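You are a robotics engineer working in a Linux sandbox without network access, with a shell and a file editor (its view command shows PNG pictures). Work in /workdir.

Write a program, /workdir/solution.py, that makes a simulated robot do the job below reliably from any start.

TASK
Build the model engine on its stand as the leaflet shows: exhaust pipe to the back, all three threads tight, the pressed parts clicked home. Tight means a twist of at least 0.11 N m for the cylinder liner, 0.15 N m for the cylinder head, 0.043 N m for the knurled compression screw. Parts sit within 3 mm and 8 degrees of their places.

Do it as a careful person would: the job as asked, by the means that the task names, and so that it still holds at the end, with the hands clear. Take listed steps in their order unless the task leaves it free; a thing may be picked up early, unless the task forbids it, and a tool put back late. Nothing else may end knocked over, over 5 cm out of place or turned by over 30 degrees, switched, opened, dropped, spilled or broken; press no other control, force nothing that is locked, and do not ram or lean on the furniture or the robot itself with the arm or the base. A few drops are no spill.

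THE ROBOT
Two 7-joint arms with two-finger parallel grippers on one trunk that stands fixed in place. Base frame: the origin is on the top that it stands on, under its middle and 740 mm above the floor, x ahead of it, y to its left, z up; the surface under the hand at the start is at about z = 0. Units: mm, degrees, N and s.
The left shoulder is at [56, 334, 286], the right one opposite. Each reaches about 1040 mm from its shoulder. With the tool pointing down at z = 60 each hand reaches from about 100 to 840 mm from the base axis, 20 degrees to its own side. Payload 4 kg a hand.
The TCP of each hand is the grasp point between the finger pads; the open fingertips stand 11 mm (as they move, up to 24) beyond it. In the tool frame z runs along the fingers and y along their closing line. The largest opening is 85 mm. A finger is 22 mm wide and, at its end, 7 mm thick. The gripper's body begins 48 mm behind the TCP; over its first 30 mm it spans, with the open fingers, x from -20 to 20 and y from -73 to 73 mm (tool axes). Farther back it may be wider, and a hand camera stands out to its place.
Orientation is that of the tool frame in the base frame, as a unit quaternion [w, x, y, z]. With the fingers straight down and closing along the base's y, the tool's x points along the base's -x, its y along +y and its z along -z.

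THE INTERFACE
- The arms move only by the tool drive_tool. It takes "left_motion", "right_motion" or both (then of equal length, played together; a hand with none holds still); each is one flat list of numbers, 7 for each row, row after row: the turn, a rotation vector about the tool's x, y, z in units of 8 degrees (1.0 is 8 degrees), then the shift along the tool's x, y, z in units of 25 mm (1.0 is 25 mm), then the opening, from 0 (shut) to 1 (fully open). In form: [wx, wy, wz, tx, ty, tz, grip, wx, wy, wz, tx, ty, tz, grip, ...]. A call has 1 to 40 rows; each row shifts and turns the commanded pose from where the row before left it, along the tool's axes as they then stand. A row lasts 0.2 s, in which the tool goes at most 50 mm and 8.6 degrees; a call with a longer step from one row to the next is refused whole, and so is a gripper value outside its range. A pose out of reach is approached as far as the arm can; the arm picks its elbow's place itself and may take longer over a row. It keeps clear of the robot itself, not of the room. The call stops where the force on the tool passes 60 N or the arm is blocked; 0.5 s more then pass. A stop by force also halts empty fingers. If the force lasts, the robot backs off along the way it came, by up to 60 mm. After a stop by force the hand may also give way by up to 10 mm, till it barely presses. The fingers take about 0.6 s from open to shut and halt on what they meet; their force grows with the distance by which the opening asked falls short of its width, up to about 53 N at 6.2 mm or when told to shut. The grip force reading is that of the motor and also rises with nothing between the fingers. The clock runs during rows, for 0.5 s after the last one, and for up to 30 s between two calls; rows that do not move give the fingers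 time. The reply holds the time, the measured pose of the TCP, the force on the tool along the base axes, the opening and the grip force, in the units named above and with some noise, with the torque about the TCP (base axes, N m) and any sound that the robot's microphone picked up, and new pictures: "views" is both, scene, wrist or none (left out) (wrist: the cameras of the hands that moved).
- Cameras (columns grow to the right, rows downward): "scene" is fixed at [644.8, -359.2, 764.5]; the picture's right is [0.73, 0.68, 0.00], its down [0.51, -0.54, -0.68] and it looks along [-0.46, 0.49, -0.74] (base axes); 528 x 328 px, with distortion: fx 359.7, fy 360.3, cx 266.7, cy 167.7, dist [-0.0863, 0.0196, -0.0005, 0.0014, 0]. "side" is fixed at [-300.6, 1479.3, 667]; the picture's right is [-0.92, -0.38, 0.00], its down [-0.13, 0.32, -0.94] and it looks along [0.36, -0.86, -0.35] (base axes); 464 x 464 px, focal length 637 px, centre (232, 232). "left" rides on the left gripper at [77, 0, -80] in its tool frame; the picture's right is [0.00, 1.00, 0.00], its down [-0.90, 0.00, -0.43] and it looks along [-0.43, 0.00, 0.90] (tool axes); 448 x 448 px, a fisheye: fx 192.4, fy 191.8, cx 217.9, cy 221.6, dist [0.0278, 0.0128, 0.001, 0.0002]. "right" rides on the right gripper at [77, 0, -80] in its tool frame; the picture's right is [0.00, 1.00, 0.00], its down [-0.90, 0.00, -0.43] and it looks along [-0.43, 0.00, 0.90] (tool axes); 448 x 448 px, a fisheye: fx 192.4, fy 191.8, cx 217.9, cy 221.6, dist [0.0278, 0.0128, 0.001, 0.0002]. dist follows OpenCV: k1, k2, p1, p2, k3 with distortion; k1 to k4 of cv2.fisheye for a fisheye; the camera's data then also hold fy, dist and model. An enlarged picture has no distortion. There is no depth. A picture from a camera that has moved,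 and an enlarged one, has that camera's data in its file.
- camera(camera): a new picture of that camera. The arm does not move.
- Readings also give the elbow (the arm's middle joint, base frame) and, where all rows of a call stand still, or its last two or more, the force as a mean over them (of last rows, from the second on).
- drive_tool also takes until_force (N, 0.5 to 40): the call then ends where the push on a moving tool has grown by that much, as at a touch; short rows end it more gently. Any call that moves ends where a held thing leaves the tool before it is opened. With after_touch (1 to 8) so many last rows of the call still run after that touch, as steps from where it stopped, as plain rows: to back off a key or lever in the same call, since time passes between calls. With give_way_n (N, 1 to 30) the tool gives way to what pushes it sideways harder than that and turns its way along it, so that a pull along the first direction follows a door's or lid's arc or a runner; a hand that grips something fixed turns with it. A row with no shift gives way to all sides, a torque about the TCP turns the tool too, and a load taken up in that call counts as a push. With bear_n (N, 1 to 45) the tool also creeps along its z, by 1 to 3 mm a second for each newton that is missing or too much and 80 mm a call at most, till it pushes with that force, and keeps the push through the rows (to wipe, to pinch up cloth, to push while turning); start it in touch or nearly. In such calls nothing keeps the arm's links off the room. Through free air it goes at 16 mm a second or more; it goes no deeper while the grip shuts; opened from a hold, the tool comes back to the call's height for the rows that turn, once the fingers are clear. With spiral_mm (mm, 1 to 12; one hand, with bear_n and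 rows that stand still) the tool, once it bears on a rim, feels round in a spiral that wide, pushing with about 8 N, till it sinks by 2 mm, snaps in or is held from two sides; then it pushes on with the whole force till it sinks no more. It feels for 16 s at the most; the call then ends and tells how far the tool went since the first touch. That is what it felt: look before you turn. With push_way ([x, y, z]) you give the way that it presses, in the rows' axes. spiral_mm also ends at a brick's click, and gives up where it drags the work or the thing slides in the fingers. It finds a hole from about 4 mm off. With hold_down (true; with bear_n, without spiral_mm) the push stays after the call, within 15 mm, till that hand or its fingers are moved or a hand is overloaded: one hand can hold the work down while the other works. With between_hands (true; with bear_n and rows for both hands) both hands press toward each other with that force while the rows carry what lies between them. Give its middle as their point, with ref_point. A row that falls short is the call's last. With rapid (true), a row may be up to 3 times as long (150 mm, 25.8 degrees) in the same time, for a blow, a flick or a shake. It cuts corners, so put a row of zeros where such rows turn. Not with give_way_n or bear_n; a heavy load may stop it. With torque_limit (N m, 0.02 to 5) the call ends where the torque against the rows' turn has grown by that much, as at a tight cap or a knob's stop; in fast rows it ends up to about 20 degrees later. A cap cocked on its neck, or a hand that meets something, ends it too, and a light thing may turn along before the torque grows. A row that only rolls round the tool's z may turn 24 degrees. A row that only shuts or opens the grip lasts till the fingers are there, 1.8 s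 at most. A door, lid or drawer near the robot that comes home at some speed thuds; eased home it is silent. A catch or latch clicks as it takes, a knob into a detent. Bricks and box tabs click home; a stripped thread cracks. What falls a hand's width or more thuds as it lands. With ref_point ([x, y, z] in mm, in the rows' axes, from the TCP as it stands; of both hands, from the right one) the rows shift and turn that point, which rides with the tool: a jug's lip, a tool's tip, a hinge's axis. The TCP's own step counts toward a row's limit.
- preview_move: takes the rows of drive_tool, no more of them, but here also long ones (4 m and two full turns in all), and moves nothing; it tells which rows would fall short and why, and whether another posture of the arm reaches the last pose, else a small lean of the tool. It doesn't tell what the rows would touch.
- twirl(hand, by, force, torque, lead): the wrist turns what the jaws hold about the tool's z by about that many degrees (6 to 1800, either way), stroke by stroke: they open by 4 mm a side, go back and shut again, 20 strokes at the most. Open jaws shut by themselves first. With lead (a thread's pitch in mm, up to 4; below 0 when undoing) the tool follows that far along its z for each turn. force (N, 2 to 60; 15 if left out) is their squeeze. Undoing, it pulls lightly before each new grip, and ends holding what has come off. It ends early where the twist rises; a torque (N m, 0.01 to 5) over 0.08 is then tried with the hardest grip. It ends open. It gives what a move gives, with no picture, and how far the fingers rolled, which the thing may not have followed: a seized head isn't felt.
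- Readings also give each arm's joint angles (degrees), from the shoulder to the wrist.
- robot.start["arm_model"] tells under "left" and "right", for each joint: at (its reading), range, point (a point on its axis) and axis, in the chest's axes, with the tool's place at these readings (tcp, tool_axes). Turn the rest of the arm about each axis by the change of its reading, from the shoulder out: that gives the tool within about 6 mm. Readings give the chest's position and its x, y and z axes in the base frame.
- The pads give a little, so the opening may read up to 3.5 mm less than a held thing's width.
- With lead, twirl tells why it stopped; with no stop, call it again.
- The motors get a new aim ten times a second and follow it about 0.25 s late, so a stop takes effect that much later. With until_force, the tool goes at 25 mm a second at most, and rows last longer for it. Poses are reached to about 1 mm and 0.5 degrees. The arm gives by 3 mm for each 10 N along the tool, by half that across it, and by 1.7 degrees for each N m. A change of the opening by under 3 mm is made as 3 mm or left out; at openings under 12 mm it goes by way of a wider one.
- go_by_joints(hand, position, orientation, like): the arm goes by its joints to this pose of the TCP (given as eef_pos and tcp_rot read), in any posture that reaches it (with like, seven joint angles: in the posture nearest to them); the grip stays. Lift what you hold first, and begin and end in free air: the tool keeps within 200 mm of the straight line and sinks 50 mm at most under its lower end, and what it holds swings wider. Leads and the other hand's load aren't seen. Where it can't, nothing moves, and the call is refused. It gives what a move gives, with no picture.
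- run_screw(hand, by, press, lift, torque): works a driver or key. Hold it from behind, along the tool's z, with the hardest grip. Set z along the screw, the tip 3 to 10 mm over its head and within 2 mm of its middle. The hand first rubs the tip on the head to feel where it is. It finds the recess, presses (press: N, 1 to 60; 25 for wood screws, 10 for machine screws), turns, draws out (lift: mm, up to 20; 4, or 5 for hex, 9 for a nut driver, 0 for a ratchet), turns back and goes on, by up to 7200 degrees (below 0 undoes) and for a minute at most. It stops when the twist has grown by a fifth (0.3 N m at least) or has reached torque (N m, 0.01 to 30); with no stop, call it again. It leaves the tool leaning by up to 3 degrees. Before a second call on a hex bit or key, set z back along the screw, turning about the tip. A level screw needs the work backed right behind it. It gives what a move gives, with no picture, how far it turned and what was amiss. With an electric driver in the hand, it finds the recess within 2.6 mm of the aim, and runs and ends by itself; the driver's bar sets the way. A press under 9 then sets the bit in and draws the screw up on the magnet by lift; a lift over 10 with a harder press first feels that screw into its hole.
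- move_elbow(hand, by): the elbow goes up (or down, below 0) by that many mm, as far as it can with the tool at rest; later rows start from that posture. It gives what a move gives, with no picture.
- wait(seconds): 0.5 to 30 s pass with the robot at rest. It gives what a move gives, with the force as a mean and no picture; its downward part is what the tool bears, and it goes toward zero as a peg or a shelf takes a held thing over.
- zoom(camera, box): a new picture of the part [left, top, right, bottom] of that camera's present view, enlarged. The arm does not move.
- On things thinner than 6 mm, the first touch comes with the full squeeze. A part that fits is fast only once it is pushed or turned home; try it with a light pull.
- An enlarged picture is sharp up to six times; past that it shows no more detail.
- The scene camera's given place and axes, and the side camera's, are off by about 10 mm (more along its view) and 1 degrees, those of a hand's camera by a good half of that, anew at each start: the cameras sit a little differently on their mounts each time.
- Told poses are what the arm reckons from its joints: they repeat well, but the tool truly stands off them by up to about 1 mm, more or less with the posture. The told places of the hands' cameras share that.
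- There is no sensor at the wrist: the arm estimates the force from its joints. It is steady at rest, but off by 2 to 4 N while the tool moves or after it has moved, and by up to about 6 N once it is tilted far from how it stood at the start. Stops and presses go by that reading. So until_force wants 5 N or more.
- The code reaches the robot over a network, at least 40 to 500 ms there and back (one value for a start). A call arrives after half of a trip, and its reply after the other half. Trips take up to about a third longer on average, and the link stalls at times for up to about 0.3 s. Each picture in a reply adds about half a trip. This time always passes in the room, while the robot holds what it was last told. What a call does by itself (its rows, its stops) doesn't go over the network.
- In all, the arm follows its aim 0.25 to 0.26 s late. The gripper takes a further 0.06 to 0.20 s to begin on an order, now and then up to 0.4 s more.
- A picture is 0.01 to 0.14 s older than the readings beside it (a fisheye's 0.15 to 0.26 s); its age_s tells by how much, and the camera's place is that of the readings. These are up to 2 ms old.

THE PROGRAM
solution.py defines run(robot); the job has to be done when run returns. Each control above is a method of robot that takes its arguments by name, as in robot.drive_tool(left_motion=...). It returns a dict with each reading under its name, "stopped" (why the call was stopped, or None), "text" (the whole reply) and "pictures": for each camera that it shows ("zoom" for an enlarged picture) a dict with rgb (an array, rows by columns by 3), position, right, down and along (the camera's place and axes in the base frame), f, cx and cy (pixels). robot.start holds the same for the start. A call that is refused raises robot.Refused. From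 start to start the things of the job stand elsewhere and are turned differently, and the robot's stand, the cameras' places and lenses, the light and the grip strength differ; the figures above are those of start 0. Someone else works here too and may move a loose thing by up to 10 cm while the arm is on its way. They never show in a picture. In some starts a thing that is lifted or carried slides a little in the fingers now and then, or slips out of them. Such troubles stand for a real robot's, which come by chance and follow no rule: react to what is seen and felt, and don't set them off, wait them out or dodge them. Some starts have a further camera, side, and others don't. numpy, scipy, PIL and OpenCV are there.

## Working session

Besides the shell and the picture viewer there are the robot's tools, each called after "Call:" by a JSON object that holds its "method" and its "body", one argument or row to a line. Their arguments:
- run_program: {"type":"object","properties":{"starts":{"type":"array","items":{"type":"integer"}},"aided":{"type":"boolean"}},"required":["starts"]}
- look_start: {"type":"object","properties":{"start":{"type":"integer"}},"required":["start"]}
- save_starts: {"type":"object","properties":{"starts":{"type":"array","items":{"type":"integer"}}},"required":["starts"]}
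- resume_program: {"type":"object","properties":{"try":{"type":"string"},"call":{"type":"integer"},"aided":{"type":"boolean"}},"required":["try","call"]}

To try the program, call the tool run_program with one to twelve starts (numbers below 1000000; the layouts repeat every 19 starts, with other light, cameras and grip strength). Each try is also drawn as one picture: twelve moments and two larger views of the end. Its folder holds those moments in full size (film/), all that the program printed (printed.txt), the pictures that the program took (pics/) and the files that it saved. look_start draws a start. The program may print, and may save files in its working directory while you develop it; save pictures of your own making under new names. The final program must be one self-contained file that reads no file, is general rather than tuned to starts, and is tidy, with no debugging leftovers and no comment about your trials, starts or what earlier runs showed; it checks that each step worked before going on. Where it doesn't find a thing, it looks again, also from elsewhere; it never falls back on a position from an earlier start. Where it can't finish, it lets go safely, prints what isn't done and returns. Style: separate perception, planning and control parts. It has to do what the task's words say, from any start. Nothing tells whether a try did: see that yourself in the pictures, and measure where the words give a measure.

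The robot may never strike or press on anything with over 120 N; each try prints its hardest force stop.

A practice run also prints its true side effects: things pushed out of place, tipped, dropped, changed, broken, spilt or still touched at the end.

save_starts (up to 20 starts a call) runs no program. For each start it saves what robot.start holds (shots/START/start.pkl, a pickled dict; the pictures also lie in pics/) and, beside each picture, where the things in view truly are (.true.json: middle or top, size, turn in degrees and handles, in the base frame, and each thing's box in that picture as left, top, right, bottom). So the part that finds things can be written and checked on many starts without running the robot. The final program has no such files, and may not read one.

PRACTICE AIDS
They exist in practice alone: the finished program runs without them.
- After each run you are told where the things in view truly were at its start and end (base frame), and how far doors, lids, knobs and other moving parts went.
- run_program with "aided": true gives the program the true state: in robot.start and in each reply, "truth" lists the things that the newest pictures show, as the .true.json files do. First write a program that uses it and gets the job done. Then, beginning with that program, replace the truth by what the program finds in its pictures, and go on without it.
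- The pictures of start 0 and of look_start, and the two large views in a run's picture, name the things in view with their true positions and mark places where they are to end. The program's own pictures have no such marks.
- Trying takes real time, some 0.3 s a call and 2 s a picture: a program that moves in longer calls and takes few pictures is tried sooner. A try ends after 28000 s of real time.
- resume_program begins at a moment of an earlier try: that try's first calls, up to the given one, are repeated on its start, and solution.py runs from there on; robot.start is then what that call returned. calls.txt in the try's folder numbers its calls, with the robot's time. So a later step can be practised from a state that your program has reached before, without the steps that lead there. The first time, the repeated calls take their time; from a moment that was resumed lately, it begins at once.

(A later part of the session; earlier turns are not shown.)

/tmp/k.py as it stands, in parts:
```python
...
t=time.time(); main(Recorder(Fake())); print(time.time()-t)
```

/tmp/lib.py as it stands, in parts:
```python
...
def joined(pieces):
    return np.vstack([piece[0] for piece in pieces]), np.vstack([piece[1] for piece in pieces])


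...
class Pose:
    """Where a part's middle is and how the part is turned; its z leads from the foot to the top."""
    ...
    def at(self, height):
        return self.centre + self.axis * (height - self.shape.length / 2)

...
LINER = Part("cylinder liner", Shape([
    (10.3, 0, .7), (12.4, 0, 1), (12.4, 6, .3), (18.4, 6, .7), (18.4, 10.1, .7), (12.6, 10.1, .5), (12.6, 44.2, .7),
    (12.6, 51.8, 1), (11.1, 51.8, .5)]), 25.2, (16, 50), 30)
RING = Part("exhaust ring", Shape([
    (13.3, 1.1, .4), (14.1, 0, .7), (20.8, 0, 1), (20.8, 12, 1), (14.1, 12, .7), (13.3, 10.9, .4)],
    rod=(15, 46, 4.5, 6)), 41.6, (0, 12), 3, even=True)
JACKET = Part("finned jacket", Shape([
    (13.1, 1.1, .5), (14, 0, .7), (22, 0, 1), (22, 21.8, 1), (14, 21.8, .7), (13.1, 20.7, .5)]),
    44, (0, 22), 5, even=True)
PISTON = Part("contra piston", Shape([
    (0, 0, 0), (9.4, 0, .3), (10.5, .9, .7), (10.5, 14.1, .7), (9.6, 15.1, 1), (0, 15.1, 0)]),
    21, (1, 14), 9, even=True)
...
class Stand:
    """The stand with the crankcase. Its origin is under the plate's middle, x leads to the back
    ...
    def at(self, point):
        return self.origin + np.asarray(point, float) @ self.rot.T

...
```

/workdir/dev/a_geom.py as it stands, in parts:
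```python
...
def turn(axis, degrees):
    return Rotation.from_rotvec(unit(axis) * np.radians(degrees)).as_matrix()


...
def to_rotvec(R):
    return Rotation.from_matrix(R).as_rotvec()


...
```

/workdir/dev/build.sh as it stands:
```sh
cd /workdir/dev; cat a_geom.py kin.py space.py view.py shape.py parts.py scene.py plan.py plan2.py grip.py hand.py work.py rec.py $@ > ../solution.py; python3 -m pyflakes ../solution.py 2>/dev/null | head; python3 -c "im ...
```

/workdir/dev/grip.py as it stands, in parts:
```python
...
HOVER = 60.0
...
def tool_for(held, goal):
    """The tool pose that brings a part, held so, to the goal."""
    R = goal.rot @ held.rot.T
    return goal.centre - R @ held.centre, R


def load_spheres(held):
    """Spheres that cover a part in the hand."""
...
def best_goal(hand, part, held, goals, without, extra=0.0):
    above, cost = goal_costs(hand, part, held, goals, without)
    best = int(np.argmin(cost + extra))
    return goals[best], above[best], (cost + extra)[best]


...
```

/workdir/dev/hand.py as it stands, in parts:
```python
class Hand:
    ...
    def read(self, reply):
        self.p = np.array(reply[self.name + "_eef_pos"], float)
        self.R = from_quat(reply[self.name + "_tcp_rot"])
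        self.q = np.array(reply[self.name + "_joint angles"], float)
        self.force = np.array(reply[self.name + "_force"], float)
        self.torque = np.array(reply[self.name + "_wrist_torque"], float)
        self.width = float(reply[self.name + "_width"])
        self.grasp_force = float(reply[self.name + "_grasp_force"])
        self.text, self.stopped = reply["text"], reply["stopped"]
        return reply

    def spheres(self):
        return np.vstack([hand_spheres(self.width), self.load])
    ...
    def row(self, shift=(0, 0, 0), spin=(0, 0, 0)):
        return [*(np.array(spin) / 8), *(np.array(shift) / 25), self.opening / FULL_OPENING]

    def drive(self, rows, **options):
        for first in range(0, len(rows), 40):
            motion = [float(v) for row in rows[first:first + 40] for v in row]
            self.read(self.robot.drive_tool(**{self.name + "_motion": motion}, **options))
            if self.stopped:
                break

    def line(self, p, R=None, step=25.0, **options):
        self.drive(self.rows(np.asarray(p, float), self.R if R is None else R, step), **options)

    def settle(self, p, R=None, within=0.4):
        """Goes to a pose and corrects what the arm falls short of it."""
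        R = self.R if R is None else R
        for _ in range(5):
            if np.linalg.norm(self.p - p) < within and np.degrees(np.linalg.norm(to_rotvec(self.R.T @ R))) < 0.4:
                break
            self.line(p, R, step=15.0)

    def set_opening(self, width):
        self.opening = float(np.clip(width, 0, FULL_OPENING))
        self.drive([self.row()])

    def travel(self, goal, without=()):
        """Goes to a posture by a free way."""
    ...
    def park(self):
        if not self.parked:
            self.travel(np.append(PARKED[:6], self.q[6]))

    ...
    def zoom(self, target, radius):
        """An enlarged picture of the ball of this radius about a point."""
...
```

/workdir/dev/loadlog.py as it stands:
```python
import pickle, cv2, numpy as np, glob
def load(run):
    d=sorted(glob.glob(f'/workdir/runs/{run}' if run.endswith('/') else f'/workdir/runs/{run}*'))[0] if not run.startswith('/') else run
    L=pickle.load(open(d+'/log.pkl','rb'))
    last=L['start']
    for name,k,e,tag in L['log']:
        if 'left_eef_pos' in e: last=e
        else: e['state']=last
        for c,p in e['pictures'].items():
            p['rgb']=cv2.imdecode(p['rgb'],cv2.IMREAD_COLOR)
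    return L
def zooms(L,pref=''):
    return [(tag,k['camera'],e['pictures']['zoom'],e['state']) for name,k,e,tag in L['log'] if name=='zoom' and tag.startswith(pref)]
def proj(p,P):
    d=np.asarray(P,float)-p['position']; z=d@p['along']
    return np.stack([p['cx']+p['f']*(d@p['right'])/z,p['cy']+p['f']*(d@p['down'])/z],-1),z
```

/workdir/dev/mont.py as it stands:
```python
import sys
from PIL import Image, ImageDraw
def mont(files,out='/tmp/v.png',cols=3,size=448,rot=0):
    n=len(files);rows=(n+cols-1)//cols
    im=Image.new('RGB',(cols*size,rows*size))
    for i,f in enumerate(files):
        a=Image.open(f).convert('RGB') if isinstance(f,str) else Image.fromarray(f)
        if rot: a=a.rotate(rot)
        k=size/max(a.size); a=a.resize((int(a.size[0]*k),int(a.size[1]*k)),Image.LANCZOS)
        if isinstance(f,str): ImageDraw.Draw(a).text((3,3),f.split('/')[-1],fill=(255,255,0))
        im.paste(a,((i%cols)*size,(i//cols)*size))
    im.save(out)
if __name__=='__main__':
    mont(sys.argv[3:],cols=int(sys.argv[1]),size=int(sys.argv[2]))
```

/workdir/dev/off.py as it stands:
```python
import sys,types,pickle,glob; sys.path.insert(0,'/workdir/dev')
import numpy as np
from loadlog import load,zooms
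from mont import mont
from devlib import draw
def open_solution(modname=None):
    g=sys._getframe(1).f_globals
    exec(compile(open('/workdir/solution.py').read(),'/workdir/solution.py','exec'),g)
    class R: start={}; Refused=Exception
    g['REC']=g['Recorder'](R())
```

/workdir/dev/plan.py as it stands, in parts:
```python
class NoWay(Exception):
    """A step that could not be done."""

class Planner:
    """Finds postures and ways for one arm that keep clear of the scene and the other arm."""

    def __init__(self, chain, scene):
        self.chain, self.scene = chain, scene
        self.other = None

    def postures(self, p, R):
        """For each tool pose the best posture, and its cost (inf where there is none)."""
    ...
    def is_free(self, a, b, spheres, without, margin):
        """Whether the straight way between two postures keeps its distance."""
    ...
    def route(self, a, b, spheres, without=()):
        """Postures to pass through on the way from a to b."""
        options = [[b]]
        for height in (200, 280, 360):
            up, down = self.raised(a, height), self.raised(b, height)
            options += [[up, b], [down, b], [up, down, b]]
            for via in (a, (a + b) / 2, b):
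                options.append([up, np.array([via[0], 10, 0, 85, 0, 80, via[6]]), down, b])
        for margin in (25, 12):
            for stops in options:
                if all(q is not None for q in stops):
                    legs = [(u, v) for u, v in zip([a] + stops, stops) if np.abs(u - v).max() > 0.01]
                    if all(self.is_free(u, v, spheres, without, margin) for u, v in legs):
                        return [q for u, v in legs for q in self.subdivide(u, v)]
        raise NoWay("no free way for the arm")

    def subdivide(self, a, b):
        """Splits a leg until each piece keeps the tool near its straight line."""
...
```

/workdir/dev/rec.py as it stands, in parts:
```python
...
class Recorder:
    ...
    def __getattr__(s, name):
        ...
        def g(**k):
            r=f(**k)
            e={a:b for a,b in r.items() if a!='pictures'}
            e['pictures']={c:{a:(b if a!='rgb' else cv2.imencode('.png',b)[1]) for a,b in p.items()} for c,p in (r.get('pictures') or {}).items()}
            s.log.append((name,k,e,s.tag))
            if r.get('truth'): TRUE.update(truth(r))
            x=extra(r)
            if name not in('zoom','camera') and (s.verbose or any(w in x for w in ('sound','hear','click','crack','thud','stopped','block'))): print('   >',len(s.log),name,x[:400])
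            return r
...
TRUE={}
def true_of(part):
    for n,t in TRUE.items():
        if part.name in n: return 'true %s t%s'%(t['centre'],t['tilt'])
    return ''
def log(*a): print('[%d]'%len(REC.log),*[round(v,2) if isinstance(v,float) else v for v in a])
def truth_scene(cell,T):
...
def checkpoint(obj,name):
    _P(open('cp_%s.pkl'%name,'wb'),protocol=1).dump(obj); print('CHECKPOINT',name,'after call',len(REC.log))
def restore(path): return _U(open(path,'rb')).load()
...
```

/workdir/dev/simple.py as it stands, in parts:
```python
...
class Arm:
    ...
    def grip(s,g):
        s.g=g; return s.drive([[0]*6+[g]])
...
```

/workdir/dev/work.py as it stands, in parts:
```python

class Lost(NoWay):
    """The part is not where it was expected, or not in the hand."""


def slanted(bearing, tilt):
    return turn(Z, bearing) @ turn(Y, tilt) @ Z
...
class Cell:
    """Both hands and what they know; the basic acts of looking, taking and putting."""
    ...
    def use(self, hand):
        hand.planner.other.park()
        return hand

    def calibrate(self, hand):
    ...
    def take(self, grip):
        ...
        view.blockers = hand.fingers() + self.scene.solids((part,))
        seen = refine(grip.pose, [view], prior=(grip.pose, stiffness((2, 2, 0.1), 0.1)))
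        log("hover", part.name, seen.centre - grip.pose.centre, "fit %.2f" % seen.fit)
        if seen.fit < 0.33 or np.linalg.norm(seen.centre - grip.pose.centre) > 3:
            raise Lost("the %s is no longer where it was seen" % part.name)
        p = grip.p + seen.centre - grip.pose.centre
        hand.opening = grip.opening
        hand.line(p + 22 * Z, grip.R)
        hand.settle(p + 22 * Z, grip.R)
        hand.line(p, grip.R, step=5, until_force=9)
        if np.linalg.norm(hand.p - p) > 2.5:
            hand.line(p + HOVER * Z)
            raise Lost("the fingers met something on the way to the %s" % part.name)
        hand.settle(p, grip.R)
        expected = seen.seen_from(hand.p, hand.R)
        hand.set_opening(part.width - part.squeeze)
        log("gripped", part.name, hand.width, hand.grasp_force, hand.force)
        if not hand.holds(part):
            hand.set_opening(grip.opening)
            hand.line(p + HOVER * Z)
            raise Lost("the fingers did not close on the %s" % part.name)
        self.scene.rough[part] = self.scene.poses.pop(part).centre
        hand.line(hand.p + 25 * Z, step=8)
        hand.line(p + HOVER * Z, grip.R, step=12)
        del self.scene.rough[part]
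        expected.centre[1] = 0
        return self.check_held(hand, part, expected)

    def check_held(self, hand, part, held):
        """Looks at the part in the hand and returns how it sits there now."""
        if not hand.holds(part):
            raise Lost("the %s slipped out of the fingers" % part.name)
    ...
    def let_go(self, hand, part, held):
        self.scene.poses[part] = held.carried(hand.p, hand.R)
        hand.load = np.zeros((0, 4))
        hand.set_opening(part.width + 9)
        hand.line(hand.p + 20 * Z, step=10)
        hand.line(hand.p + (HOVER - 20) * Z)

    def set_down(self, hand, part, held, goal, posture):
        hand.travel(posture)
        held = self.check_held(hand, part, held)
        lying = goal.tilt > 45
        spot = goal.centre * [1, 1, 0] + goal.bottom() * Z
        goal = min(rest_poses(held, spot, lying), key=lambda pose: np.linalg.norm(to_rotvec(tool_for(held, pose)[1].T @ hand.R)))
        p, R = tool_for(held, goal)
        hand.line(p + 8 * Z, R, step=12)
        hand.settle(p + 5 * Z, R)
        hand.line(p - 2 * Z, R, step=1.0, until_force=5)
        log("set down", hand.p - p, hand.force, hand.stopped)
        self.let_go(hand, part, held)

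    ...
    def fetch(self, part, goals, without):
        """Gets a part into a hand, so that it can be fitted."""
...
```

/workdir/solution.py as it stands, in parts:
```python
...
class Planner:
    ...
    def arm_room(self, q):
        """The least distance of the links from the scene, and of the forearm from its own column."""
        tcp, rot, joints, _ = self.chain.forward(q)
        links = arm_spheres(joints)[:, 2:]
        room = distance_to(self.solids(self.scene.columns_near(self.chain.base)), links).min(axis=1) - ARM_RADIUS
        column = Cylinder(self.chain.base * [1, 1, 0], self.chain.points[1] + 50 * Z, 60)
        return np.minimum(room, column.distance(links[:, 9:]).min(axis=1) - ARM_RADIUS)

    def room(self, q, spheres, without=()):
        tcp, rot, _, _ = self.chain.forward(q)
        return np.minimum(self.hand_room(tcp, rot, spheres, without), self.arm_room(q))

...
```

Call:
{"method": "resume_program", "body": {
  "try": "010_start2",
  "call": 75,
  "aided": true
}}

```text
start 2: the program crashed; ended at 316 s after 54 calls; force stops 0; side effects: none; picture: runs/012_start2/film.png
truly, at the start (base frame, mm): exhaust ring middle [215.0, 287.0, 21.0], turned -55.0 degrees; finned jacket middle [274.0, 164.0, 26.0], turned 142.0 degrees; fuel tank middle [268.0, -157.0, 45.0], turned 66.0 degrees; cylinder liner middle [87.0, 184.0, 16.0], turned -147.0 degrees; contra piston middle [320.0, 280.0, 23.0], turned -90.0 degrees; cylinder head middle [132.0, -275.0, 21.0], turned -103.0 degrees; knurled compression screw middle [325.0, -270.0, 29.0], turned -90.0 degrees; intake venturi middle [372.0, -6.0, 23.0], turned -169.0 degrees; air filter middle [352.0, 147.0, 27.0], turned 124.0 degrees; tank cap middle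 [256.0, -333.0, 12.0], turned -47.0 degrees; model engine leaflet middle [511.0, -52.0, 133.0], turned -89.0 degrees; engine board middle [265.0, 10.0, 15.0], turned -90.0 degrees; engine crankcase middle [225.0, 10.0, 59.0], turned -90.0 degrees
truly, at the end (base frame, mm): exhaust ring middle [215.0, 287.0, 21.0], turned -55.0 degrees; finned jacket middle [274.0, 164.0, 26.0], turned 142.0 degrees; fuel tank middle [268.0, -157.0, 45.0], turned 66.0 degrees; cylinder liner middle [310.0, 44.0, 31.0], turned -110.0 degrees; contra piston middle [320.0, 280.0, 23.0], turned -90.0 degrees; cylinder head middle [132.0, -275.0, 20.0], turned -103.0 degrees; knurled compression screw middle [325.0, -270.0, 29.0], turned -90.0 degrees; intake venturi middle [372.0, -6.0, 23.0], turned -169.0 degrees; air filter middle [352.0, 147.0, 27.0], turned 124.0 degrees; tank cap middle [256.0, -333.0, 12.0], turned -48.0 degrees; engine board middle [265.0, 10.0, 15.0], turned -90.0 degrees; engine crankcase middle [225.0, 10.0, 59.0], turned -90.0 degrees; model engine leaflet middle [511.0, -52.0, 133.0], turned -89.0 degrees
[10] measured cylinder liner left 3 [341.26  64.03  29.82] tilt 97.9 fit 0.65 true [341.0, 65.0, 31.0] t98
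[10] turn left 95 [-1.  0. 18.] 0.81 [340.   70.   33.4] 90.0
[12] hover cylinder liner [-0.55  0.12  0.01] fit 0.63
[20] gripped cylinder liner 24.8 27.8 [ 0.2 -3.2  3.5]
[23] in hand cylinder liner [ 0.35  0.33 -1.1 ] [-0.02 -0.9   0.2 ] fit 0.62
[25] in hand cylinder liner [-0.08  0.45 -0.36] [-0.01 -0.02  0.09] fit 0.64
[32] set down [0.49 0.09 0.1 ] [ 0.4 -2.5  4.4] None
[41] measured cylinder liner left 3 [341.11  67.84  30.41] tilt 97.8 fit 0.60 true [341.0, 68.0, 31.0] t98
[41] turn left -45 [-4. -0. 21.] 1.92 [340.   70.   40.9] 0.0
[44] hover cylinder liner [ 0.3 -0.1  0. ] fit 0.76
[50] gripped cylinder liner 24.8 28.5 [ 0.6 -1.   1.4]
[53] in hand cylinder liner [ 0.56  0.21 -0.1 ] [ 0.21 -0.46 -0.21] fit 0.65
   > 54 go_by_joints stopped (left hand): the held thing left the tool; the commanded pose is now the measured one
Traceback (most recent call last):
  File "solution.py", line 1436, in run
    try: main(REC)
         ~~~~^^^^^
  File "solution.py", line 1443, in main
    hand,held=cell.fetch(part,goals,(part,))
              ~~~~~~~~~~^^^^^^^^^^^^^^^^^^^^
  File "solution.py", line 1335, in fetch
    self.set_down(hand, part, self.take(grip), goal, posture)
    ~~~~~~~~~~~~~^^^^^^^^^^^^^^^^^^^^^^^^^^^^^^^^^^^^^^^^^^^^
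  File "solution.py", line 1299, in set_down
    hand.travel(posture)
    ~~~~~~~~~~~^^^^^^^^^
  File "solution.py", line 1113, in travel
    raise NoWay(self.stopped)
<run_path>.NoWay: stopped (left hand): the held thing left the tool; the commanded pose is now the measured one
```

```bash
cd /workdir/dev; python3 - <<'E'
s=open('hand.py').read()
s=s.replace('''        self.text, self.stopped = reply["text"], reply["stopped"]
        return reply''','''        self.text, self.stopped = reply["text"], reply["stopped"]
        if self.stopped and "held thing left" in self.stopped and len(self.load):
            self.load = np.zeros((0, 4))
            raise Lost("the part slipped out of the fingers")''')
open('hand.py','w').write(s)
s=open('work.py').read()
s=s.replace('''class Lost(NoWay):
    """The part is not where it was expected, or not in the hand."""


''','').replace('''        self.scene.rough[part] = self.scene.poses.pop(part).centre
        hand.line(hand.p + 25 * Z, step=8)
        hand.line(p + HOVER * Z, grip.R, step=12)
        del self.scene.rough[part]
        expected.centre[1] = 0
''','''        expected.centre[1] = 0
        hand.load = load_spheres(expected)
        del self.scene.poses[part]
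        self.scene.rough.pop(part, None)
        hand.line(p + HOVER * Z, grip.R, step=10)
''')
open('work.py','w').write(s)
s=open('plan.py').read()
s=s.replace('''class Planner:''','''class Lost(NoWay):
    """The part is not where it was expected, or not in the hand."""


class Planner:''')
open('plan.py','w').write(s)
E
cat > t1.py <<'E'
def stood(part,foot,yaws=range(0,360,15)):
    return [Pose(part.shape,foot+part.shape.length/2*Z,turn(Z,y)) for y in yaws]
def over(cell,part,goals,without,rise):
    hand,held=cell.fetch(part,goals,without)
    goal,posture,cost=best_goal(hand,part,held,goals(hand),without)
    hand.travel(posture); held=cell.check_held(hand,part,held)
    p,R=tool_for(held,goal)
    hand.line(p+(rise+3)*Z,R,step=12); hand.settle(p+rise*Z,R)
    return hand,held,goal,p,R
def main(robot):
    cell=Cell(robot); truth_scene(cell,TRUE)
    for h in cell.hands: h.park()
    for h in cell.hands: cell.calibrate(cell.use(h))
    checkpoint(cell,'cal')
    part=LINER; goals=lambda h: stood(part,h.stand.at(Stand.BORE-6*Z))
    hand,held,goal,p,R=over(cell,part,goals,(part,),29)
    checkpoint((cell,hand,held,goal,p,R),'over')
    robot.verbose=True
    hand.line(p-1*Z,R,step=2,until_force=6); log(hand.p-p,hand.force)
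    hand.drive([hand.row()]*3,bear_n=8); log(hand.p-p,hand.force)
    checkpoint((cell,hand,held,goal,p,R),'on')
    for i in range(3):
        hand.read(robot.twirl(hand=hand.name,by=360,force=20,torque=0.14,lead=1.0)); log(hand.p-p,hand.force,hand.q[6],hand.width)
        hand.zoom(goal.centre,50); log(true_of(part))
E
sh build.sh t1.py
```

```text
(no output)
```

Call:
{"method": "run_program", "body": {
  "starts": [5],
  "aided": true
}}

```text
start 5: the program crashed; ended at 221 s after 93 calls; force stops 0; side effects: diesel liner is still touched; picture: runs/013_start5/film.png
truly, at the start (base frame, mm): exhaust ring middle [215.0, 287.0, 21.0], turned -55.0 degrees; finned jacket middle [357.0, -60.0, 26.0], turned -33.0 degrees; fuel tank middle [363.0, -150.0, 45.0], turned -177.0 degrees; cylinder liner middle [173.0, 209.0, 31.0], turned 52.0 degrees; contra piston middle [320.0, 280.0, 23.0], turned -90.0 degrees; cylinder head middle [231.0, -148.0, 27.0], turned -134.0 degrees; knurled compression screw middle [325.0, -270.0, 29.0], turned -90.0 degrees; intake venturi middle [384.0, -8.0, 23.0], turned -94.0 degrees; air filter middle [376.0, 233.0, 27.0], turned -79.0 degrees; tank cap middle [205.0, -297.0, 22.0], turned -109.0 degrees; model engine leaflet middle [548.0, 33.0, 133.0], turned -91.0 degrees; engine board middle [265.0, 10.0, 15.0], turned -90.0 degrees; engine crankcase middle [225.0, 10.0, 59.0], turned -90.0 degrees
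truly, at the end (base frame, mm): exhaust ring middle [256.0, 243.0, 21.0], turned -62.0 degrees; finned jacket middle [357.0, -60.0, 26.0], turned -32.0 degrees; fuel tank middle [363.0, -150.0, 45.0], turned -177.0 degrees; cylinder liner middle [340.0, 128.0, 92.0], turned 177.0 degrees; contra piston middle [320.0, 280.0, 23.0], turned -90.0 degrees; cylinder head middle [231.0, -148.0, 27.0], turned -134.0 degrees; knurled compression screw middle [325.0, -270.0, 29.0], turned -90.0 degrees; intake venturi middle [384.0, -8.0, 23.0], turned -94.0 degrees; air filter middle [376.0, 233.0, 27.0], turned -79.0 degrees; tank cap middle [205.0, -297.0, 22.0], turned -109.0 degrees; engine board middle [265.0, 10.0, 15.0], turned -90.0 degrees; engine crankcase middle [225.0, 10.0, 59.0], turned -90.0 degrees; model engine leaflet middle [548.0, 33.0, 133.0], turned -91.0 degrees
 6 [224.12   5.19  14.62] -0.18 0.59
[32] calibrated right 6 [223.81   4.93  14.89] 0.06 0.53
CHECKPOINT cal after call 32
[41] measured cylinder liner right 3 [172.06 209.48  31.75] tilt 98.0 fit 0.64 true [173.0, 209.0, 31.0] t98
[41] turn right -100 [ 4.  0. 22.] 3.07 [340.  130.   33.4] 90.0
[46] hover cylinder liner [ 0.34 -0.3   0.  ] fit 0.66
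[53] gripped cylinder liner 24.8 36.1 [-1.8 -1.1  1.3]
[55] in hand cylinder liner [ 0.16  0.57 -0.48] [ 0.01 -0.62  0.06] fit 0.60
[58] in hand cylinder liner [ 0.2  -0.31  0.76] [-0.05 -2.42 -0.34] fit 0.41
   > 65 drive_tool stopped in row 7 (right hand): the force on the tool changed by as much as was asked; the commanded pose now lies on the row's line, as far along as the tool got
[65] set down [ 0.24 -0.06  1.68] [-1.6 -0.9  1.6] stopped in row 7 (right hand): the force on the tool changed by as much as was asked; the commanded pose now lies on the row's line, as far along as the tool got
[74] measured cylinder liner right 3 [339.23 128.63  30.73] tilt 97.6 fit 0.64 true [340.0, 128.0, 31.0] t98
[74] turn right 50 [ 3.  0. 21.] 1.87 [340.  130.   40.9] 0.0
[78] hover cylinder liner [ 0.24 -0.15 -0.01] fit 0.60
[91] gripped cylinder liner 24.8 36.6 [-2.2  0.7 -0.4]
[93] in hand cylinder liner [-0.86  0.32 -0.17] [ 0.02 -0.6   0.03] fit 0.58
Traceback (most recent call last):
  File "solution.py", line 1438, in run
    try: main(REC)
         ~~~~^^^^^
  File "solution.py", line 1455, in main
    hand,held,goal,p,R=over(cell,part,goals,(part,),29)
                       ~~~~^^^^^^^^^^^^^^^^^^^^^^^^^^^^
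  File "solution.py", line 1443, in over
    hand,held=cell.fetch(part,goals,without)
              ~~~~~~~~~~^^^^^^^^^^^^^^^^^^^^
  File "solution.py", line 1337, in fetch
    self.set_down(hand, part, self.take(grip), goal, posture)
    ~~~~~~~~~~~~~^^^^^^^^^^^^^^^^^^^^^^^^^^^^^^^^^^^^^^^^^^^^
  File "solution.py", line 1301, in set_down
    hand.travel(posture)
    ~~~~~~~~~~~^^^^^^^^^
  File "solution.py", line 1111, in travel
    for q in self.planner.route(self.q, goal, self.spheres(), without):
             ~~~~~~~~~~~~~~~~~~^^^^^^^^^^^^^^^^^^^^^^^^^^^^^^^^^^^^^^^
  File "solution.py", line 806, in route
    raise NoWay("no free way for the arm")
<run_path>.NoWay: no free way for the arm
```

```bash
cd /workdir/dev; cat > hist.py <<'E'
import sys; sys.path.insert(0,'/workdir/dev')
from loadlog import *
np.set_printoptions(precision=1,suppress=True,linewidth=200)
L=load(sys.argv[1]); a,b=int(sys.argv[2]),int(sys.argv[3]); name=sys.argv[4] if len(sys.argv)>4 else None
for i,(n,k,e,tag) in enumerate(L['log'],1):
    if not a<=i<=b: continue
    h=k.get('hand') or k.get('camera') or ('left' if 'left_motion' in k else 'right')
    if h+'_eef_pos' in e:
        o={x:y for x,y in k.items() if 'motion' not in x and x not in('hand','position','orientation','like')}
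        print(i,n[:5],h[0],'t%.0f'%e['clock'],np.array(e[h+'_eef_pos']),'F',np.array(e[h+'_force']),'Tz %.3f'%e[h+'_wrist_torque'][2],'w',e[h+'_width'],len(k.get(h+'_motion',[]))//7 or '',o or '',(e['stopped'] or '')[:70])
    else: print(i,n,[(t['centre'],t['tilt'],t['yaw']) for t in e.get('truth',[]) if name and name in t['name']])
E
python3 hist.py 013 33 60 ring
```

```text
33 go_by r t105 [150.1 188.1 118.1] F [-1.6  1.7  1.5] Tz -0.040 w 85.1   
34 zoom [([215.0, 287.0, 21.0], 0, -55.0)]
35 go_by r t111 [154.7 216.2 149.7] F [-1.8 -0.6  1.9] Tz -0.040 w 85.1   
36 zoom [([215.0, 287.0, 21.0], 0, -55.0)]
37 go_by r t113 [155.1 216.8 201. ] F [ 0.6 -1.2  0.9] Tz -0.150 w 85.1   
38 go_by r t115 [185.1  63.9 365.2] F [ 0.3 -1.1  0.4] Tz -0.050 w 85.1   
39 go_by r t118 [ 66.5 200.2 199.8] F [-1.6  0.   0.7] Tz -0.110 w 85.1   
40 go_by r t120 [ 66.6 199.7  96.4] F [-1.1  0.1  0.7] Tz 0.010 w 85.1   
41 zoom [([215.0, 287.0, 21.0], 0, -55.0)]
42 go_by r t135 [ 66.9 200.  200.5] F [-1.1 -0.7  0.3] Tz -0.180 w 85.1   
43 go_by r t138 [ 14.7  80.6 364.6] F [-1.1  0.5 -0.6] Tz 0.060 w 85.1   
44 go_by r t143 [165.6 207.9 200.5] F [-1.2  0.5  0.5] Tz -0.020 w 85.1   
45 go_by r t144 [165.4 208.3 113. ] F [-0.7 -0.7  1.7] Tz -0.100 w 85.1   
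46 zoom [([215.0, 287.0, 21.0], 0, -55.0)]
47 drive r t146 [166.4 208.4  75.5] F [-1.7 -1.9  2.1] Tz 0.060 w 32.0 2  
48 drive r t147 [165.6 207.4  75.3] F [-1.5 -1.   1.9] Tz -0.020 w 32.0 1  
49 drive r t148 [166.7 208.4  74.5] F [-1.9 -0.9  1.6] Tz -0.020 w 32.0 1  
50 drive r t148 [165.5 207.9  75.2] F [-2.1 -0.7  1.5] Tz -0.130 w 32.0 1  
51 drive r t149 [165.7 207.9  75.4] F [-1.5 -1.   1. ] Tz -0.170 w 32.0 1  
52 drive r t151 [165.9 208.   53.4] F [-2.2 -1.3  0.6] Tz 0.060 w 32.0 5 {'until_force': 9} 
53 drive r t152 [166.2 208.1  53.5] F [-1.8 -1.1  1.3] Tz 0.020 w 24.8 1  
54 drive r t154 [165.7 207.9 112.9] F [ 0.   0.  -0.8] Tz -0.110 w 24.8 6  
55 zoom [([256.0, 243.0, 21.0], 0, -62.0)]
56 go_by r t156 [165.2 207.2 200.2] F [-1.7 -0.2 -0.2] Tz -0.130 w 24.8   
57 go_by r t164 [339.8 129.8 115.8] F [-0.8 -1.3  0.8] Tz 0.130 w 24.8   
58 zoom [([256.0, 243.0, 21.0], 0, -62.0)]
59 drive r t166 [340.1 127.9  64.2] F [-1.5  0.1  2.1] Tz 0.050 w 24.8 5  
60 drive r t167 [338.9 129.2  61.6] F [-1.6  0.7  1.2] Tz 0.250 w 24.8 1  
```

```bash
cd /workdir/dev; cat >> off.py <<'E'
class End(BaseException): pass
class Fake:
    class Refused(Exception): pass
    def __init__(s,L,stop=None): s.start=L['start']; s.log=L['log'][:stop]; s.i=0
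    def __getattr__(s,name):
        def g(**k):
            if s.i>=len(s.log): raise End()
            n,kk,e,tag=s.log[s.i]; s.i+=1
            if n!=name: print('DIVERGED at',s.i,n,name); raise End()
            if 'refused' in e: raise s.Refused(e['refused'])
            return e
        return g
def replay(run,stop=None,quiet=True,src=None):
    """runs the try's own program on its recorded replies; returns the frames at the end"""
    import io,contextlib,os,traceback
    g=sys._getframe(1).f_globals; L=load(run)
    exec(compile(src or open('/workdir/solution.py').read(),'/workdir/solution.py','exec'),g)
    g['REC']=R=g['Recorder'](Fake(L,stop)); R.light=True; g['TRUE'].update(g['truth'](L['start']) if L['start'].get('truth') else {}); g['checkpoint']=lambda *a:None
    try:
        with contextlib.redirect_stdout(io.StringIO() if quiet else sys.stdout): g['main'](R)
    except BaseException as e:
        tb=e.__traceback__; fr={}
        while tb: fr[tb.tb_frame.f_code.co_name]=tb.tb_frame.f_locals; tb=tb.tb_next
        print(repr(e),list(fr)); return fr
E
python3 - <<'E'
s=open('/workdir/dev/rec.py').read()
s=s.replace("            r=f(**k)\n","            try: r=f(**k)\n            except s.Refused as x:\n                s.log.append((name,k,{'refused':str(x),'pictures':{}},s.tag)); print('   REFUSED',len(s.log),name,str(x)[:150]); raise\n")
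open('/workdir/dev/rec.py','w').write(s)
E
cat > /tmp/a.py <<'E'
sys_path=__import__('sys').path.insert(0,'/workdir/dev')
from off import *
fr=replay('013'); f=fr['route']; pl=f['self']; a,b,sp=f['a'],f['b'],f['spheres']; print(a,b)
for stops in f['options']:
    if any(q is None for q in stops): print('none'); continue
    print([float(pl.room(u+np.linspace(0,1,30)[:,None]*(v-u),sp).min().round()) for u,v in zip([a]+stops,stops)])
q=a+np.linspace(0,1,10)[:,None]*(b-a); print(pl.arm_room(q), pl.room(q,sp))
E
python3 /tmp/a.py
```

```text
NoWay('no free way for the arm') ['replay', 'main', 'over', 'fetch', 'set_down', 'travel', 'route']
[  43.5   36.7    0.7  130.  -133.2   37.7  -13.5] [  85.67   52.65    0.     84.37   51.37   70.78 -135.95]
[-24.0]
[48.0, -20.0]
[-15.0, 12.0]
[48.0, -5.0, 12.0]
[48.0, 48.0, 42.0, 12.0]
[48.0, 48.0, 42.0, 12.0]
[48.0, 48.0, 42.0, 12.0]
[48.0, -15.0]
[13.0, 10.0]
[48.0, 48.0, 10.0]
[48.0, 48.0, 48.0, 10.0]
[48.0, 48.0, 48.0, 10.0]
[48.0, 48.0, 48.0, 10.0]
[48.0, 11.0]
[38.0, 8.0]
[48.0, 48.0, 8.0]
[48.0, 48.0, 48.0, 8.0]
[48.0, 48.0, 48.0, 8.0]
[48.0, 48.0, 48.0, 8.0]
[48.   48.   48.   48.   48.   42.79 36.14 35.47 48.   12.73] [ 48.    16.85   8.39  19.77  10.01 -14.62 -10.57 -21.72  -6.8   12.73]
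```

```bash
cd /workdir/dev; python3 - <<'E'
s=open('plan.py').read()
s=s.replace("for margin in (25, 12):","for margin in (25, 12, 6):").replace('''        raise NoWay("no free way for the arm")
''','''        stops = self.explore(a, b, spheres, without)
        return [q for u, v in zip(stops, stops[1:]) for q in self.subdivide(u, v)]

    def explore(self, a, b, spheres, without):
        """Grows a tree of free ways from either end until the two can be joined."""
        random = np.random.default_rng(0)
        trees = [[[a]], [[b]]]
        for attempt in range(400):
            own, other = trees[attempt % 2], trees[1 - attempt % 2]
            aim = (a + b) / 2 + random.normal(0, 1, 7) * [30, 25, 25, 25, 60, 40, 60] - [0, 20, 0, 10, 0, 0, 0]
            way = min(own, key=lambda way: np.linalg.norm(way[-1] - aim))
            q = np.clip(way[-1] + (aim - way[-1]) * random.uniform(0.15, 0.8), self.chain.low + 5, self.chain.high - 5)
            if self.is_free(way[-1], q, spheres, without, 8):
                own.append(way + [q])
                rest = min(other, key=lambda way: np.linalg.norm(way[-1] - q))
                if self.is_free(q, rest[-1], spheres, without, 8):
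                    return (own[-1] + rest[::-1])[::1 - 2 * (attempt % 2)]
        raise NoWay("no free way for the arm")
''')
open('plan.py','w').write(s)
s=open('hand.py').read()
a=s.index('    def settle'); b=s.index('    def set_opening')
s=s[:a]+'''    def settle(self, p, R=None, within=0.6):
        """Corrects what the arm falls short of a pose."""
        R = self.R if R is None else R
        for _ in range(4):
            spin = np.degrees(to_rotvec(self.R.T @ R))
            if np.linalg.norm(self.p - p) < within and np.linalg.norm(spin) < 0.6:
                break
            self.drive([self.row(0.7 * self.R.T @ (p - self.p), 0.7 * spin)])

'''+s[b:]
open('hand.py','w').write(s)
s=open('work.py').read()
s=s.replace('''        hand.settle(p + 22 * Z, grip.R)
''','''        hand.settle(p + 22 * Z, grip.R, 1.2)
''').replace('''        hand.settle(p, grip.R)
''','''        hand.settle(p, grip.R, 0.9)
''').replace('''        hand.line(p + 8 * Z, R, step=12)
        hand.settle(p + 5 * Z, R)
''','''        hand.line(p + 5 * Z, R, step=12)
''')
open('work.py','w').write(s)
E
sh build.sh t1.py
```

```text
(no output)
```

Call:
{"method": "run_program", "body": {
  "starts": [9],
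  "aided": true
}}

```text
start 9: the program ran to its end; ended at 311 s after 86 calls; force stops 0; side effects: none; picture: runs/014_start9/film.png
truly, at the start (base frame, mm): exhaust ring middle [265.0, 287.0, 21.0], turned -55.0 degrees; finned jacket middle [418.0, 182.0, 26.0], turned -147.0 degrees; fuel tank middle [431.0, -112.0, 45.0], turned 164.0 degrees; cylinder liner middle [176.0, -14.0, 23.0], turned 161.0 degrees; contra piston middle [370.0, 280.0, 23.0], turned -90.0 degrees; cylinder head middle [262.0, -350.0, 12.0], turned 45.0 degrees; knurled compression screw middle [375.0, -270.0, 29.0], turned -90.0 degrees; intake venturi middle [424.0, 107.0, 23.0], turned -170.0 degrees; air filter middle [420.0, 8.0, 27.0], turned 91.0 degrees; tank cap middle [291.0, -147.0, 22.0], turned 91.0 degrees; model engine leaflet middle [596.0, 51.0, 133.0], turned -87.0 degrees; engine crankcase middle [275.0, 10.0, 59.0], turned -90.0 degrees; engine board middle [315.0, 10.0, 15.0], turned -90.0 degrees; club t-shirt middle [444.0, -465.0, 35.0], its own corners (two of the hem, then the upper outer ends) [[363.0, -461.0, 2.0], [439.0, -442.0, 1.0], [460.0, -563.0, 1.0], [383.0, -392.0, 3.0]], the middle of its top edge [535.0, -518.0, 2.0], 17% lying open
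truly, at the end (base frame, mm): exhaust ring middle [265.0, 287.0, 21.0], turned -55.0 degrees; finned jacket middle [418.0, 182.0, 26.0], turned -147.0 degrees; fuel tank middle [431.0, -112.0, 45.0], turned 164.0 degrees; cylinder liner middle [275.0, 15.0, 103.0], turned -57.0 degrees; contra piston middle [370.0, 280.0, 23.0], turned -90.0 degrees; cylinder head middle [262.0, -350.0, 12.0], turned 45.0 degrees; knurled compression screw middle [375.0, -270.0, 29.0], turned -90.0 degrees; intake venturi middle [424.0, 107.0, 23.0], turned -170.0 degrees; air filter middle [420.0, 8.0, 27.0], turned 91.0 degrees; tank cap middle [291.0, -147.0, 22.0], turned 91.0 degrees; engine crankcase middle [275.0, 10.0, 59.0], turned -90.0 degrees; engine board middle [315.0, 10.0, 15.0], turned -90.0 degrees; model engine leaflet middle [596.0, 51.0, 133.0], turned -87.0 degrees
[17] calibrated left 6 [275.03   4.71  14.08] 0.05 0.56
[32] calibrated right 6 [274.24   4.34  15.71] -0.18 0.58
CHECKPOINT cal after call 32
[40] measured cylinder liner right 3 [175.63 -14.32  23.91] tilt 77.7 fit 0.56 true [176.0, -14.0, 23.0] t76
[40] turn right 45 [ 1. -0. 20.] 1.97 [ 360.  -185.    40.9] 0.0
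[43] hover cylinder liner [-0.97  0.96  0.  ] fit 0.65
[46] gripped cylinder liner 24.8 30.6 [0.6 1.7 0.9]
[48] in hand cylinder liner [ 1.19 -0.32  0.53] [-0.21  1.24 -0.21] fit 0.52
[51] in hand cylinder liner [ 0.15 -0.22  1.18] [-0.11  1.3  -0.12] fit 0.45
[53] set down [ 1.01 -0.51 -0.41] [ 0.   1.2 -0.2] None
[63] measured cylinder liner right 3 [ 360.95 -184.79   42.45] tilt 0.3 fit 0.50 true [362.0, -185.0, 41.0] t0
[66] hover cylinder liner [-0.05 -0.14  0.  ] fit 0.63
[69] gripped cylinder liner 25.5 31.7 [ 1.4 -0.1 -2.1]
[71] in hand cylinder liner [ 0.07 -0.61  0.46] [-0.89  0.51 -0.  ] fit 0.61
[73] in hand cylinder liner [-0.34 -0.11 -0.35] [ 0.11  0.31 -0.01] fit 0.62
CHECKPOINT over after call 78
   > 79 drive_tool stopped in row 15 (right hand): the force on the tool changed by as much as was asked; the commanded pose now lies on the row's line, as far along as the tool got
[79] [-0.15 -0.11  2.95] [ 0.7  0.4 -1.3]
   > 80 drive_tool 
[80] [-0.15 -0.11  2.85] [-0.9 -2.2  9.3]
CHECKPOINT on after call 80
   > 81 twirl fingers rolled: 360.0 | strokes: 3
[81] [-0.55 -0.31  1.95] [ 2.   1.7 -1.5] -151.3 38.4
[82] true [275.0, 15.0, 105.0] t0
   > 83 twirl fingers rolled: 360.0 | strokes: 3
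[83] [ 0.15 -0.11  0.95] [ 1.7  3.  -2. ] -149.9 38.4
[84] true [275.0, 15.0, 104.0] t0
   > 85 twirl fingers rolled: 324.0 | strokes: 4 | stopped: the twist at the wrist rose to the torque asked for
[85] [-0.05 -0.61  0.25] [ 1.4  1.  -3.2] -82.9 39.1
[86] true [275.0, 15.0, 103.0] t0
```

```bash
cd /workdir/dev; python3 - <<'E'
s=open('t1.py').read(); open('t0.py','w').write(s[:s.index('def main')])
E
cat > t2.py <<'E'
def main(robot):
    cell,hand,held,goal,p,R=restore('/workdir/runs/014_start9/cp_on.pkl'); robot.verbose=True
    for tq in (0.14,0.14,0.2,0.28,0.4,0.55,0.75,1.0):
        r=robot.twirl(hand=hand.name,by=120,force=20,torque=tq,lead=1.0); hand.read(r)
        r=robot.zoom(camera=hand.name,box=[200,200,240,240]); log(tq,[(t['yaw'],t['centre']) for t in r['truth'] if 'liner' in t['name'] or 'crank' in t['name']])
E
sh build.sh t0.py t2.py
```

```text
(no output)
```

Call:
{"method": "resume_program", "body": {
  "try": "014_start9",
  "call": 86,
  "aided": true
}}

```text
start 9: the program ran to its end; ended at 424 s after 16 calls; force stops 0; side effects: none; picture: runs/015_start9/film.png
truly, at the start (base frame, mm): exhaust ring middle [265.0, 287.0, 21.0], turned -55.0 degrees; finned jacket middle [418.0, 182.0, 26.0], turned -147.0 degrees; fuel tank middle [431.0, -112.0, 45.0], turned 164.0 degrees; cylinder liner middle [176.0, -14.0, 23.0], turned 161.0 degrees; contra piston middle [370.0, 280.0, 23.0], turned -90.0 degrees; cylinder head middle [262.0, -350.0, 12.0], turned 45.0 degrees; knurled compression screw middle [375.0, -270.0, 29.0], turned -90.0 degrees; intake venturi middle [424.0, 107.0, 23.0], turned -170.0 degrees; air filter middle [420.0, 8.0, 27.0], turned 91.0 degrees; tank cap middle [291.0, -147.0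, 22.0], turned 91.0 degrees; model engine leaflet middle [596.0, 51.0, 133.0], turned -87.0 degrees; engine crankcase middle [275.0, 10.0, 59.0], turned -90.0 degrees; engine board middle [315.0, 10.0, 15.0], turned -90.0 degrees; club t-shirt middle [444.0, -465.0, 35.0], its own corners (two of the hem, then the upper outer ends) [[363.0, -461.0, 2.0], [439.0, -442.0, 1.0], [460.0, -563.0, 1.0], [383.0, -392.0, 3.0]], the middle of its top edge [535.0, -518.0, 2.0], 17% lying open
truly, at the end (base frame, mm): exhaust ring middle [265.0, 287.0, 21.0], turned -55.0 degrees; finned jacket middle [418.0, 182.0, 26.0], turned -147.0 degrees; fuel tank middle [431.0, -112.0, 45.0], turned 164.0 degrees; cylinder liner middle [275.0, 15.0, 103.0], turned -62.0 degrees; contra piston middle [370.0, 280.0, 23.0], turned -90.0 degrees; cylinder head middle [262.0, -350.0, 12.0], turned 45.0 degrees; knurled compression screw middle [375.0, -270.0, 29.0], turned -90.0 degrees; intake venturi middle [424.0, 107.0, 23.0], turned -170.0 degrees; air filter middle [420.0, 8.0, 27.0], turned 91.0 degrees; tank cap middle [291.0, -147.0, 22.0], turned 91.0 degrees; engine crankcase middle [275.0, 10.0, 59.0], turned -90.0 degrees; engine board middle [315.0, 10.0, 15.0], turned -90.0 degrees; model engine leaflet middle [596.0, 51.0, 133.0], turned -87.0 degrees
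   > 1 twirl fingers rolled: 2.0 | strokes: 2 | stopped: the twist at the wrist rose to the torque asked for
[2] 0.14 [(-59.0, [275.0, 15.0, 103.0]), (-90.0, [275.0, 10.0, 59.0])]
   > 3 twirl fingers rolled: 1.0 | strokes: 2 | stopped: the twist at the wrist rose to the torque asked for
[4] 0.14 [(-59.0, [275.0, 15.0, 103.0]), (-90.0, [275.0, 10.0, 59.0])]
   > 5 twirl fingers rolled: 1.0 | strokes: 2 | stopped: the twist at the wrist rose to the torque asked for
[6] 0.2 [(-62.0, [275.0, 15.0, 103.0]), (-90.0, [275.0, 10.0, 59.0])]
   > 7 twirl fingers rolled: 0.0 | strokes: 2 | stopped: the twist at the wrist rose to the torque asked for
[8] 0.28 [(-62.0, [275.0, 15.0, 103.0]), (-90.0, [275.0, 10.0, 59.0])]
   > 9 twirl fingers rolled: 1.0 | strokes: 2 | stopped: the twist at the wrist rose to the torque asked for
[10] 0.4 [(-62.0, [275.0, 15.0, 103.0]), (-90.0, [275.0, 10.0, 59.0])]
   > 11 twirl fingers rolled: 120.0 | strokes: 3
[12] 0.55 [(-62.0, [275.0, 15.0, 103.0]), (-90.0, [275.0, 10.0, 59.0])]
   > 13 twirl fingers rolled: 120.0 | strokes: 3
[14] 0.75 [(-62.0, [275.0, 15.0, 103.0]), (-90.0, [275.0, 10.0, 59.0])]
   > 15 twirl fingers rolled: 120.0 | strokes: 3
[16] 1.0 [(-62.0, [275.0, 15.0, 103.0]), (-90.0, [275.0, 10.0, 59.0])]
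```

```bash
cd /workdir/dev; cat >> t0.py <<'E'
def tinfo(hand,part):
    r=hand.robot.zoom(camera=hand.name,box=[100,100,340,340]); return [(t['yaw'],t['centre'],t['tilt']) for t in r['truth'] if part.name in t['name']]
def probe(hand,p,R,forces=(15,30,44),below=1):
    hand.line(p-below*Z,R,step=2,until_force=6); log('touch',hand.p-p,hand.force)
    for f in forces:
        hand.drive([hand.row()]*4,bear_n=f); log('bear',f,hand.p-p,hand.force)
E
cat > t2.py <<'E'
def main(robot):
    cell,hand,held,goal,p,R=restore('/workdir/runs/014_start9/cp_on.pkl'); hand.load=np.zeros((0,4))
    hand.read(robot.twirl(hand=hand.name,by=120,force=20,torque=0.3,lead=1.0))
    hand.opening=hand.width; hand.line(hand.p+60*Z); cell.scene.poses[LINER]=goal
    base=lambda h: h.stand.at(Stand.BORE-6*Z)
    for part,z,rise,yaws in ((RING,10.1,47,[0]),(JACKET,22.1,35,range(0,360,15))):
        goals=lambda h: stood(part,base(h)+z*Z,yaws)
        hand,held,goal,p,R=over(cell,part,goals,(part,),rise)
        probe(hand,p,R,(10,))
        cell.let_go(hand,part,held); log(tinfo(hand,part))
    part=PISTON; goals=lambda h: stood(part,base(h)+47*Z)
    hand,held,goal,p,R=over(cell,part,goals,(part,),10)
    checkpoint((cell,hand,held,goal,p,R),'piston'); robot.verbose=True
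    probe(hand,p,R,(10,20),3)
    cell.let_go(hand,part,held); log(tinfo(hand,part))
    hand.zoom(goal.centre,40)
E
sh build.sh t0.py t2.py
```

```text
(no output)
```

Call:
{"method": "resume_program", "body": {
  "try": "014_start9",
  "call": 86,
  "aided": true
}}

```text
start 9: the program ran to its end; ended at 487 s after 89 calls; force stops 0; side effects: none; picture: runs/016_start9/film.png
truly, at the start (base frame, mm): exhaust ring middle [265.0, 287.0, 21.0], turned -55.0 degrees; finned jacket middle [418.0, 182.0, 26.0], turned -147.0 degrees; fuel tank middle [431.0, -112.0, 45.0], turned 164.0 degrees; cylinder liner middle [176.0, -14.0, 23.0], turned 161.0 degrees; contra piston middle [370.0, 280.0, 23.0], turned -90.0 degrees; cylinder head middle [262.0, -350.0, 12.0], turned 45.0 degrees; knurled compression screw middle [375.0, -270.0, 29.0], turned -90.0 degrees; intake venturi middle [424.0, 107.0, 23.0], turned -170.0 degrees; air filter middle [420.0, 8.0, 27.0], turned 91.0 degrees; tank cap middle [291.0, -147.0, 22.0], turned 91.0 degrees; model engine leaflet middle [596.0, 51.0, 133.0], turned -87.0 degrees; engine crankcase middle [275.0, 10.0, 59.0], turned -90.0 degrees; engine board middle [315.0, 10.0, 15.0], turned -90.0 degrees; club t-shirt middle [444.0, -465.0, 35.0], its own corners (two of the hem, then the upper outer ends) [[363.0, -461.0, 2.0], [439.0, -442.0, 1.0], [460.0, -563.0, 1.0], [383.0, -392.0, 3.0]], the middle of its top edge [535.0, -518.0, 2.0], 17% lying open
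truly, at the end (base frame, mm): exhaust ring middle [287.0, 14.0, 93.0], turned -91.0 degrees; finned jacket middle [275.0, 16.0, 110.0], turned -147.0 degrees; fuel tank middle [431.0, -112.0, 45.0], turned 164.0 degrees; cylinder liner middle [275.0, 15.0, 103.0], turned -62.0 degrees; contra piston middle [275.0, 15.0, 130.0], turned -102.0 degrees; cylinder head middle [262.0, -350.0, 12.0], turned 45.0 degrees; knurled compression screw middle [375.0, -270.0, 29.0], turned -90.0 degrees; intake venturi middle [424.0, 107.0, 23.0], turned -170.0 degrees; air filter middle [420.0, 8.0, 27.0], turned 91.0 degrees; tank cap middle [291.0, -147.0, 22.0], turned 91.0 degrees; engine crankcase middle [275.0, 10.0, 59.0], turned -90.0 degrees; engine board middle [315.0, 10.0, 15.0], turned -90.0 degrees; model engine leaflet middle [596.0, 51.0, 133.0], turned -87.0 degrees
   > 1 twirl fingers rolled: 1.0 | strokes: 2 | stopped: the twist at the wrist rose to the torque asked for
[8] measured exhaust ring right 3 [255.34 279.69  21.69] tilt 0.8 fit 0.58 true [265.0, 287.0, 21.0] t0
[11] hover exhaust ring [ 0.38  0.72 -0.  ] fit 0.60
[14] gripped exhaust ring 40.8 23.2 [ 1.   1.  -2.3]
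[16] in hand exhaust ring [-1.   -0.3   0.09] [ 0.01 -0.39  0.  ] fit 0.55
[19] in hand exhaust ring [-0.55 -0.44  0.05] [-0.02 -0.16 -0.  ] fit 0.55
[25] touch [ 0.44 -0.08  0.11] [ 1.1 -0.3  1.5]
[26] bear 10 [ 0.54 -0.08  0.01] [ 0.2 -1.8  8.4]
[30] [(-91.0, [287.0, 14.0, 93.0], 0)]
[39] measured finned jacket left 3 [418.65 182.25  25.69] tilt 0.5 fit 0.79 true [418.0, 182.0, 26.0] t0
[41] hover finned jacket [ 0.01 -0.52 -0.  ] fit 0.90
[44] gripped finned jacket 43.9 27.7 [1.  1.6 0.7]
[46] in hand finned jacket [-0.09 -0.49 -0.07] [-0.04 -0.04  0.  ] fit 0.85
[49] in hand finned jacket [0.19 0.   0.03] [ 0.05  0.09 -0.  ] fit 0.80
   > 55 drive_tool stopped in row 18 (left hand): the force on the tool changed by as much as was asked; the commanded pose now lies on the row's line, as far along as the tool got
[55] touch [0.13 0.32 0.45] [0.1 1.6 0.9]
[56] bear 10 [0.13 0.32 0.45] [-1.4  3.7  9.9]
[60] [(-147.0, [275.0, 16.0, 110.0], 0)]
[67] measured contra piston left 3 [370.8  280.08  21.36] tilt 4.6 fit 0.65 true [370.0, 280.0, 23.0] t0
[69] hover contra piston [-0.23  0.41  0.  ] fit 0.59
[72] gripped contra piston 20.4 23.9 [1.1 0.4 1.4]
[74] in hand contra piston [ 0.19 -0.18 -0.24] [-0.07  4.24  0.  ] fit 0.86
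[76] in hand contra piston [-0.1  -0.39 -0.16] [-0.07  0.61  0.  ] fit 0.84
CHECKPOINT piston after call 81
   > 82 drive_tool stopped in row 7 (left hand): the force on the tool changed by as much as was asked; the commanded pose now lies on the row's line, as far along as the tool got
[82] touch [ 0.06  0.13 -2.07] [ 1.7 -2.3  3.6]
   > 83 drive_tool 
[83] bear 10 [-0.04  0.23 -2.17] [ 2.3 -2.5  9.6]
   > 84 drive_tool 
[84] bear 20 [ 0.16 -0.07 -2.27] [ 1.5  1.3 17.8]
   > 85 drive_tool 
   > 86 drive_tool 
   > 87 drive_tool 
[88] [(-102.0, [275.0, 15.0, 130.0], 0)]
```

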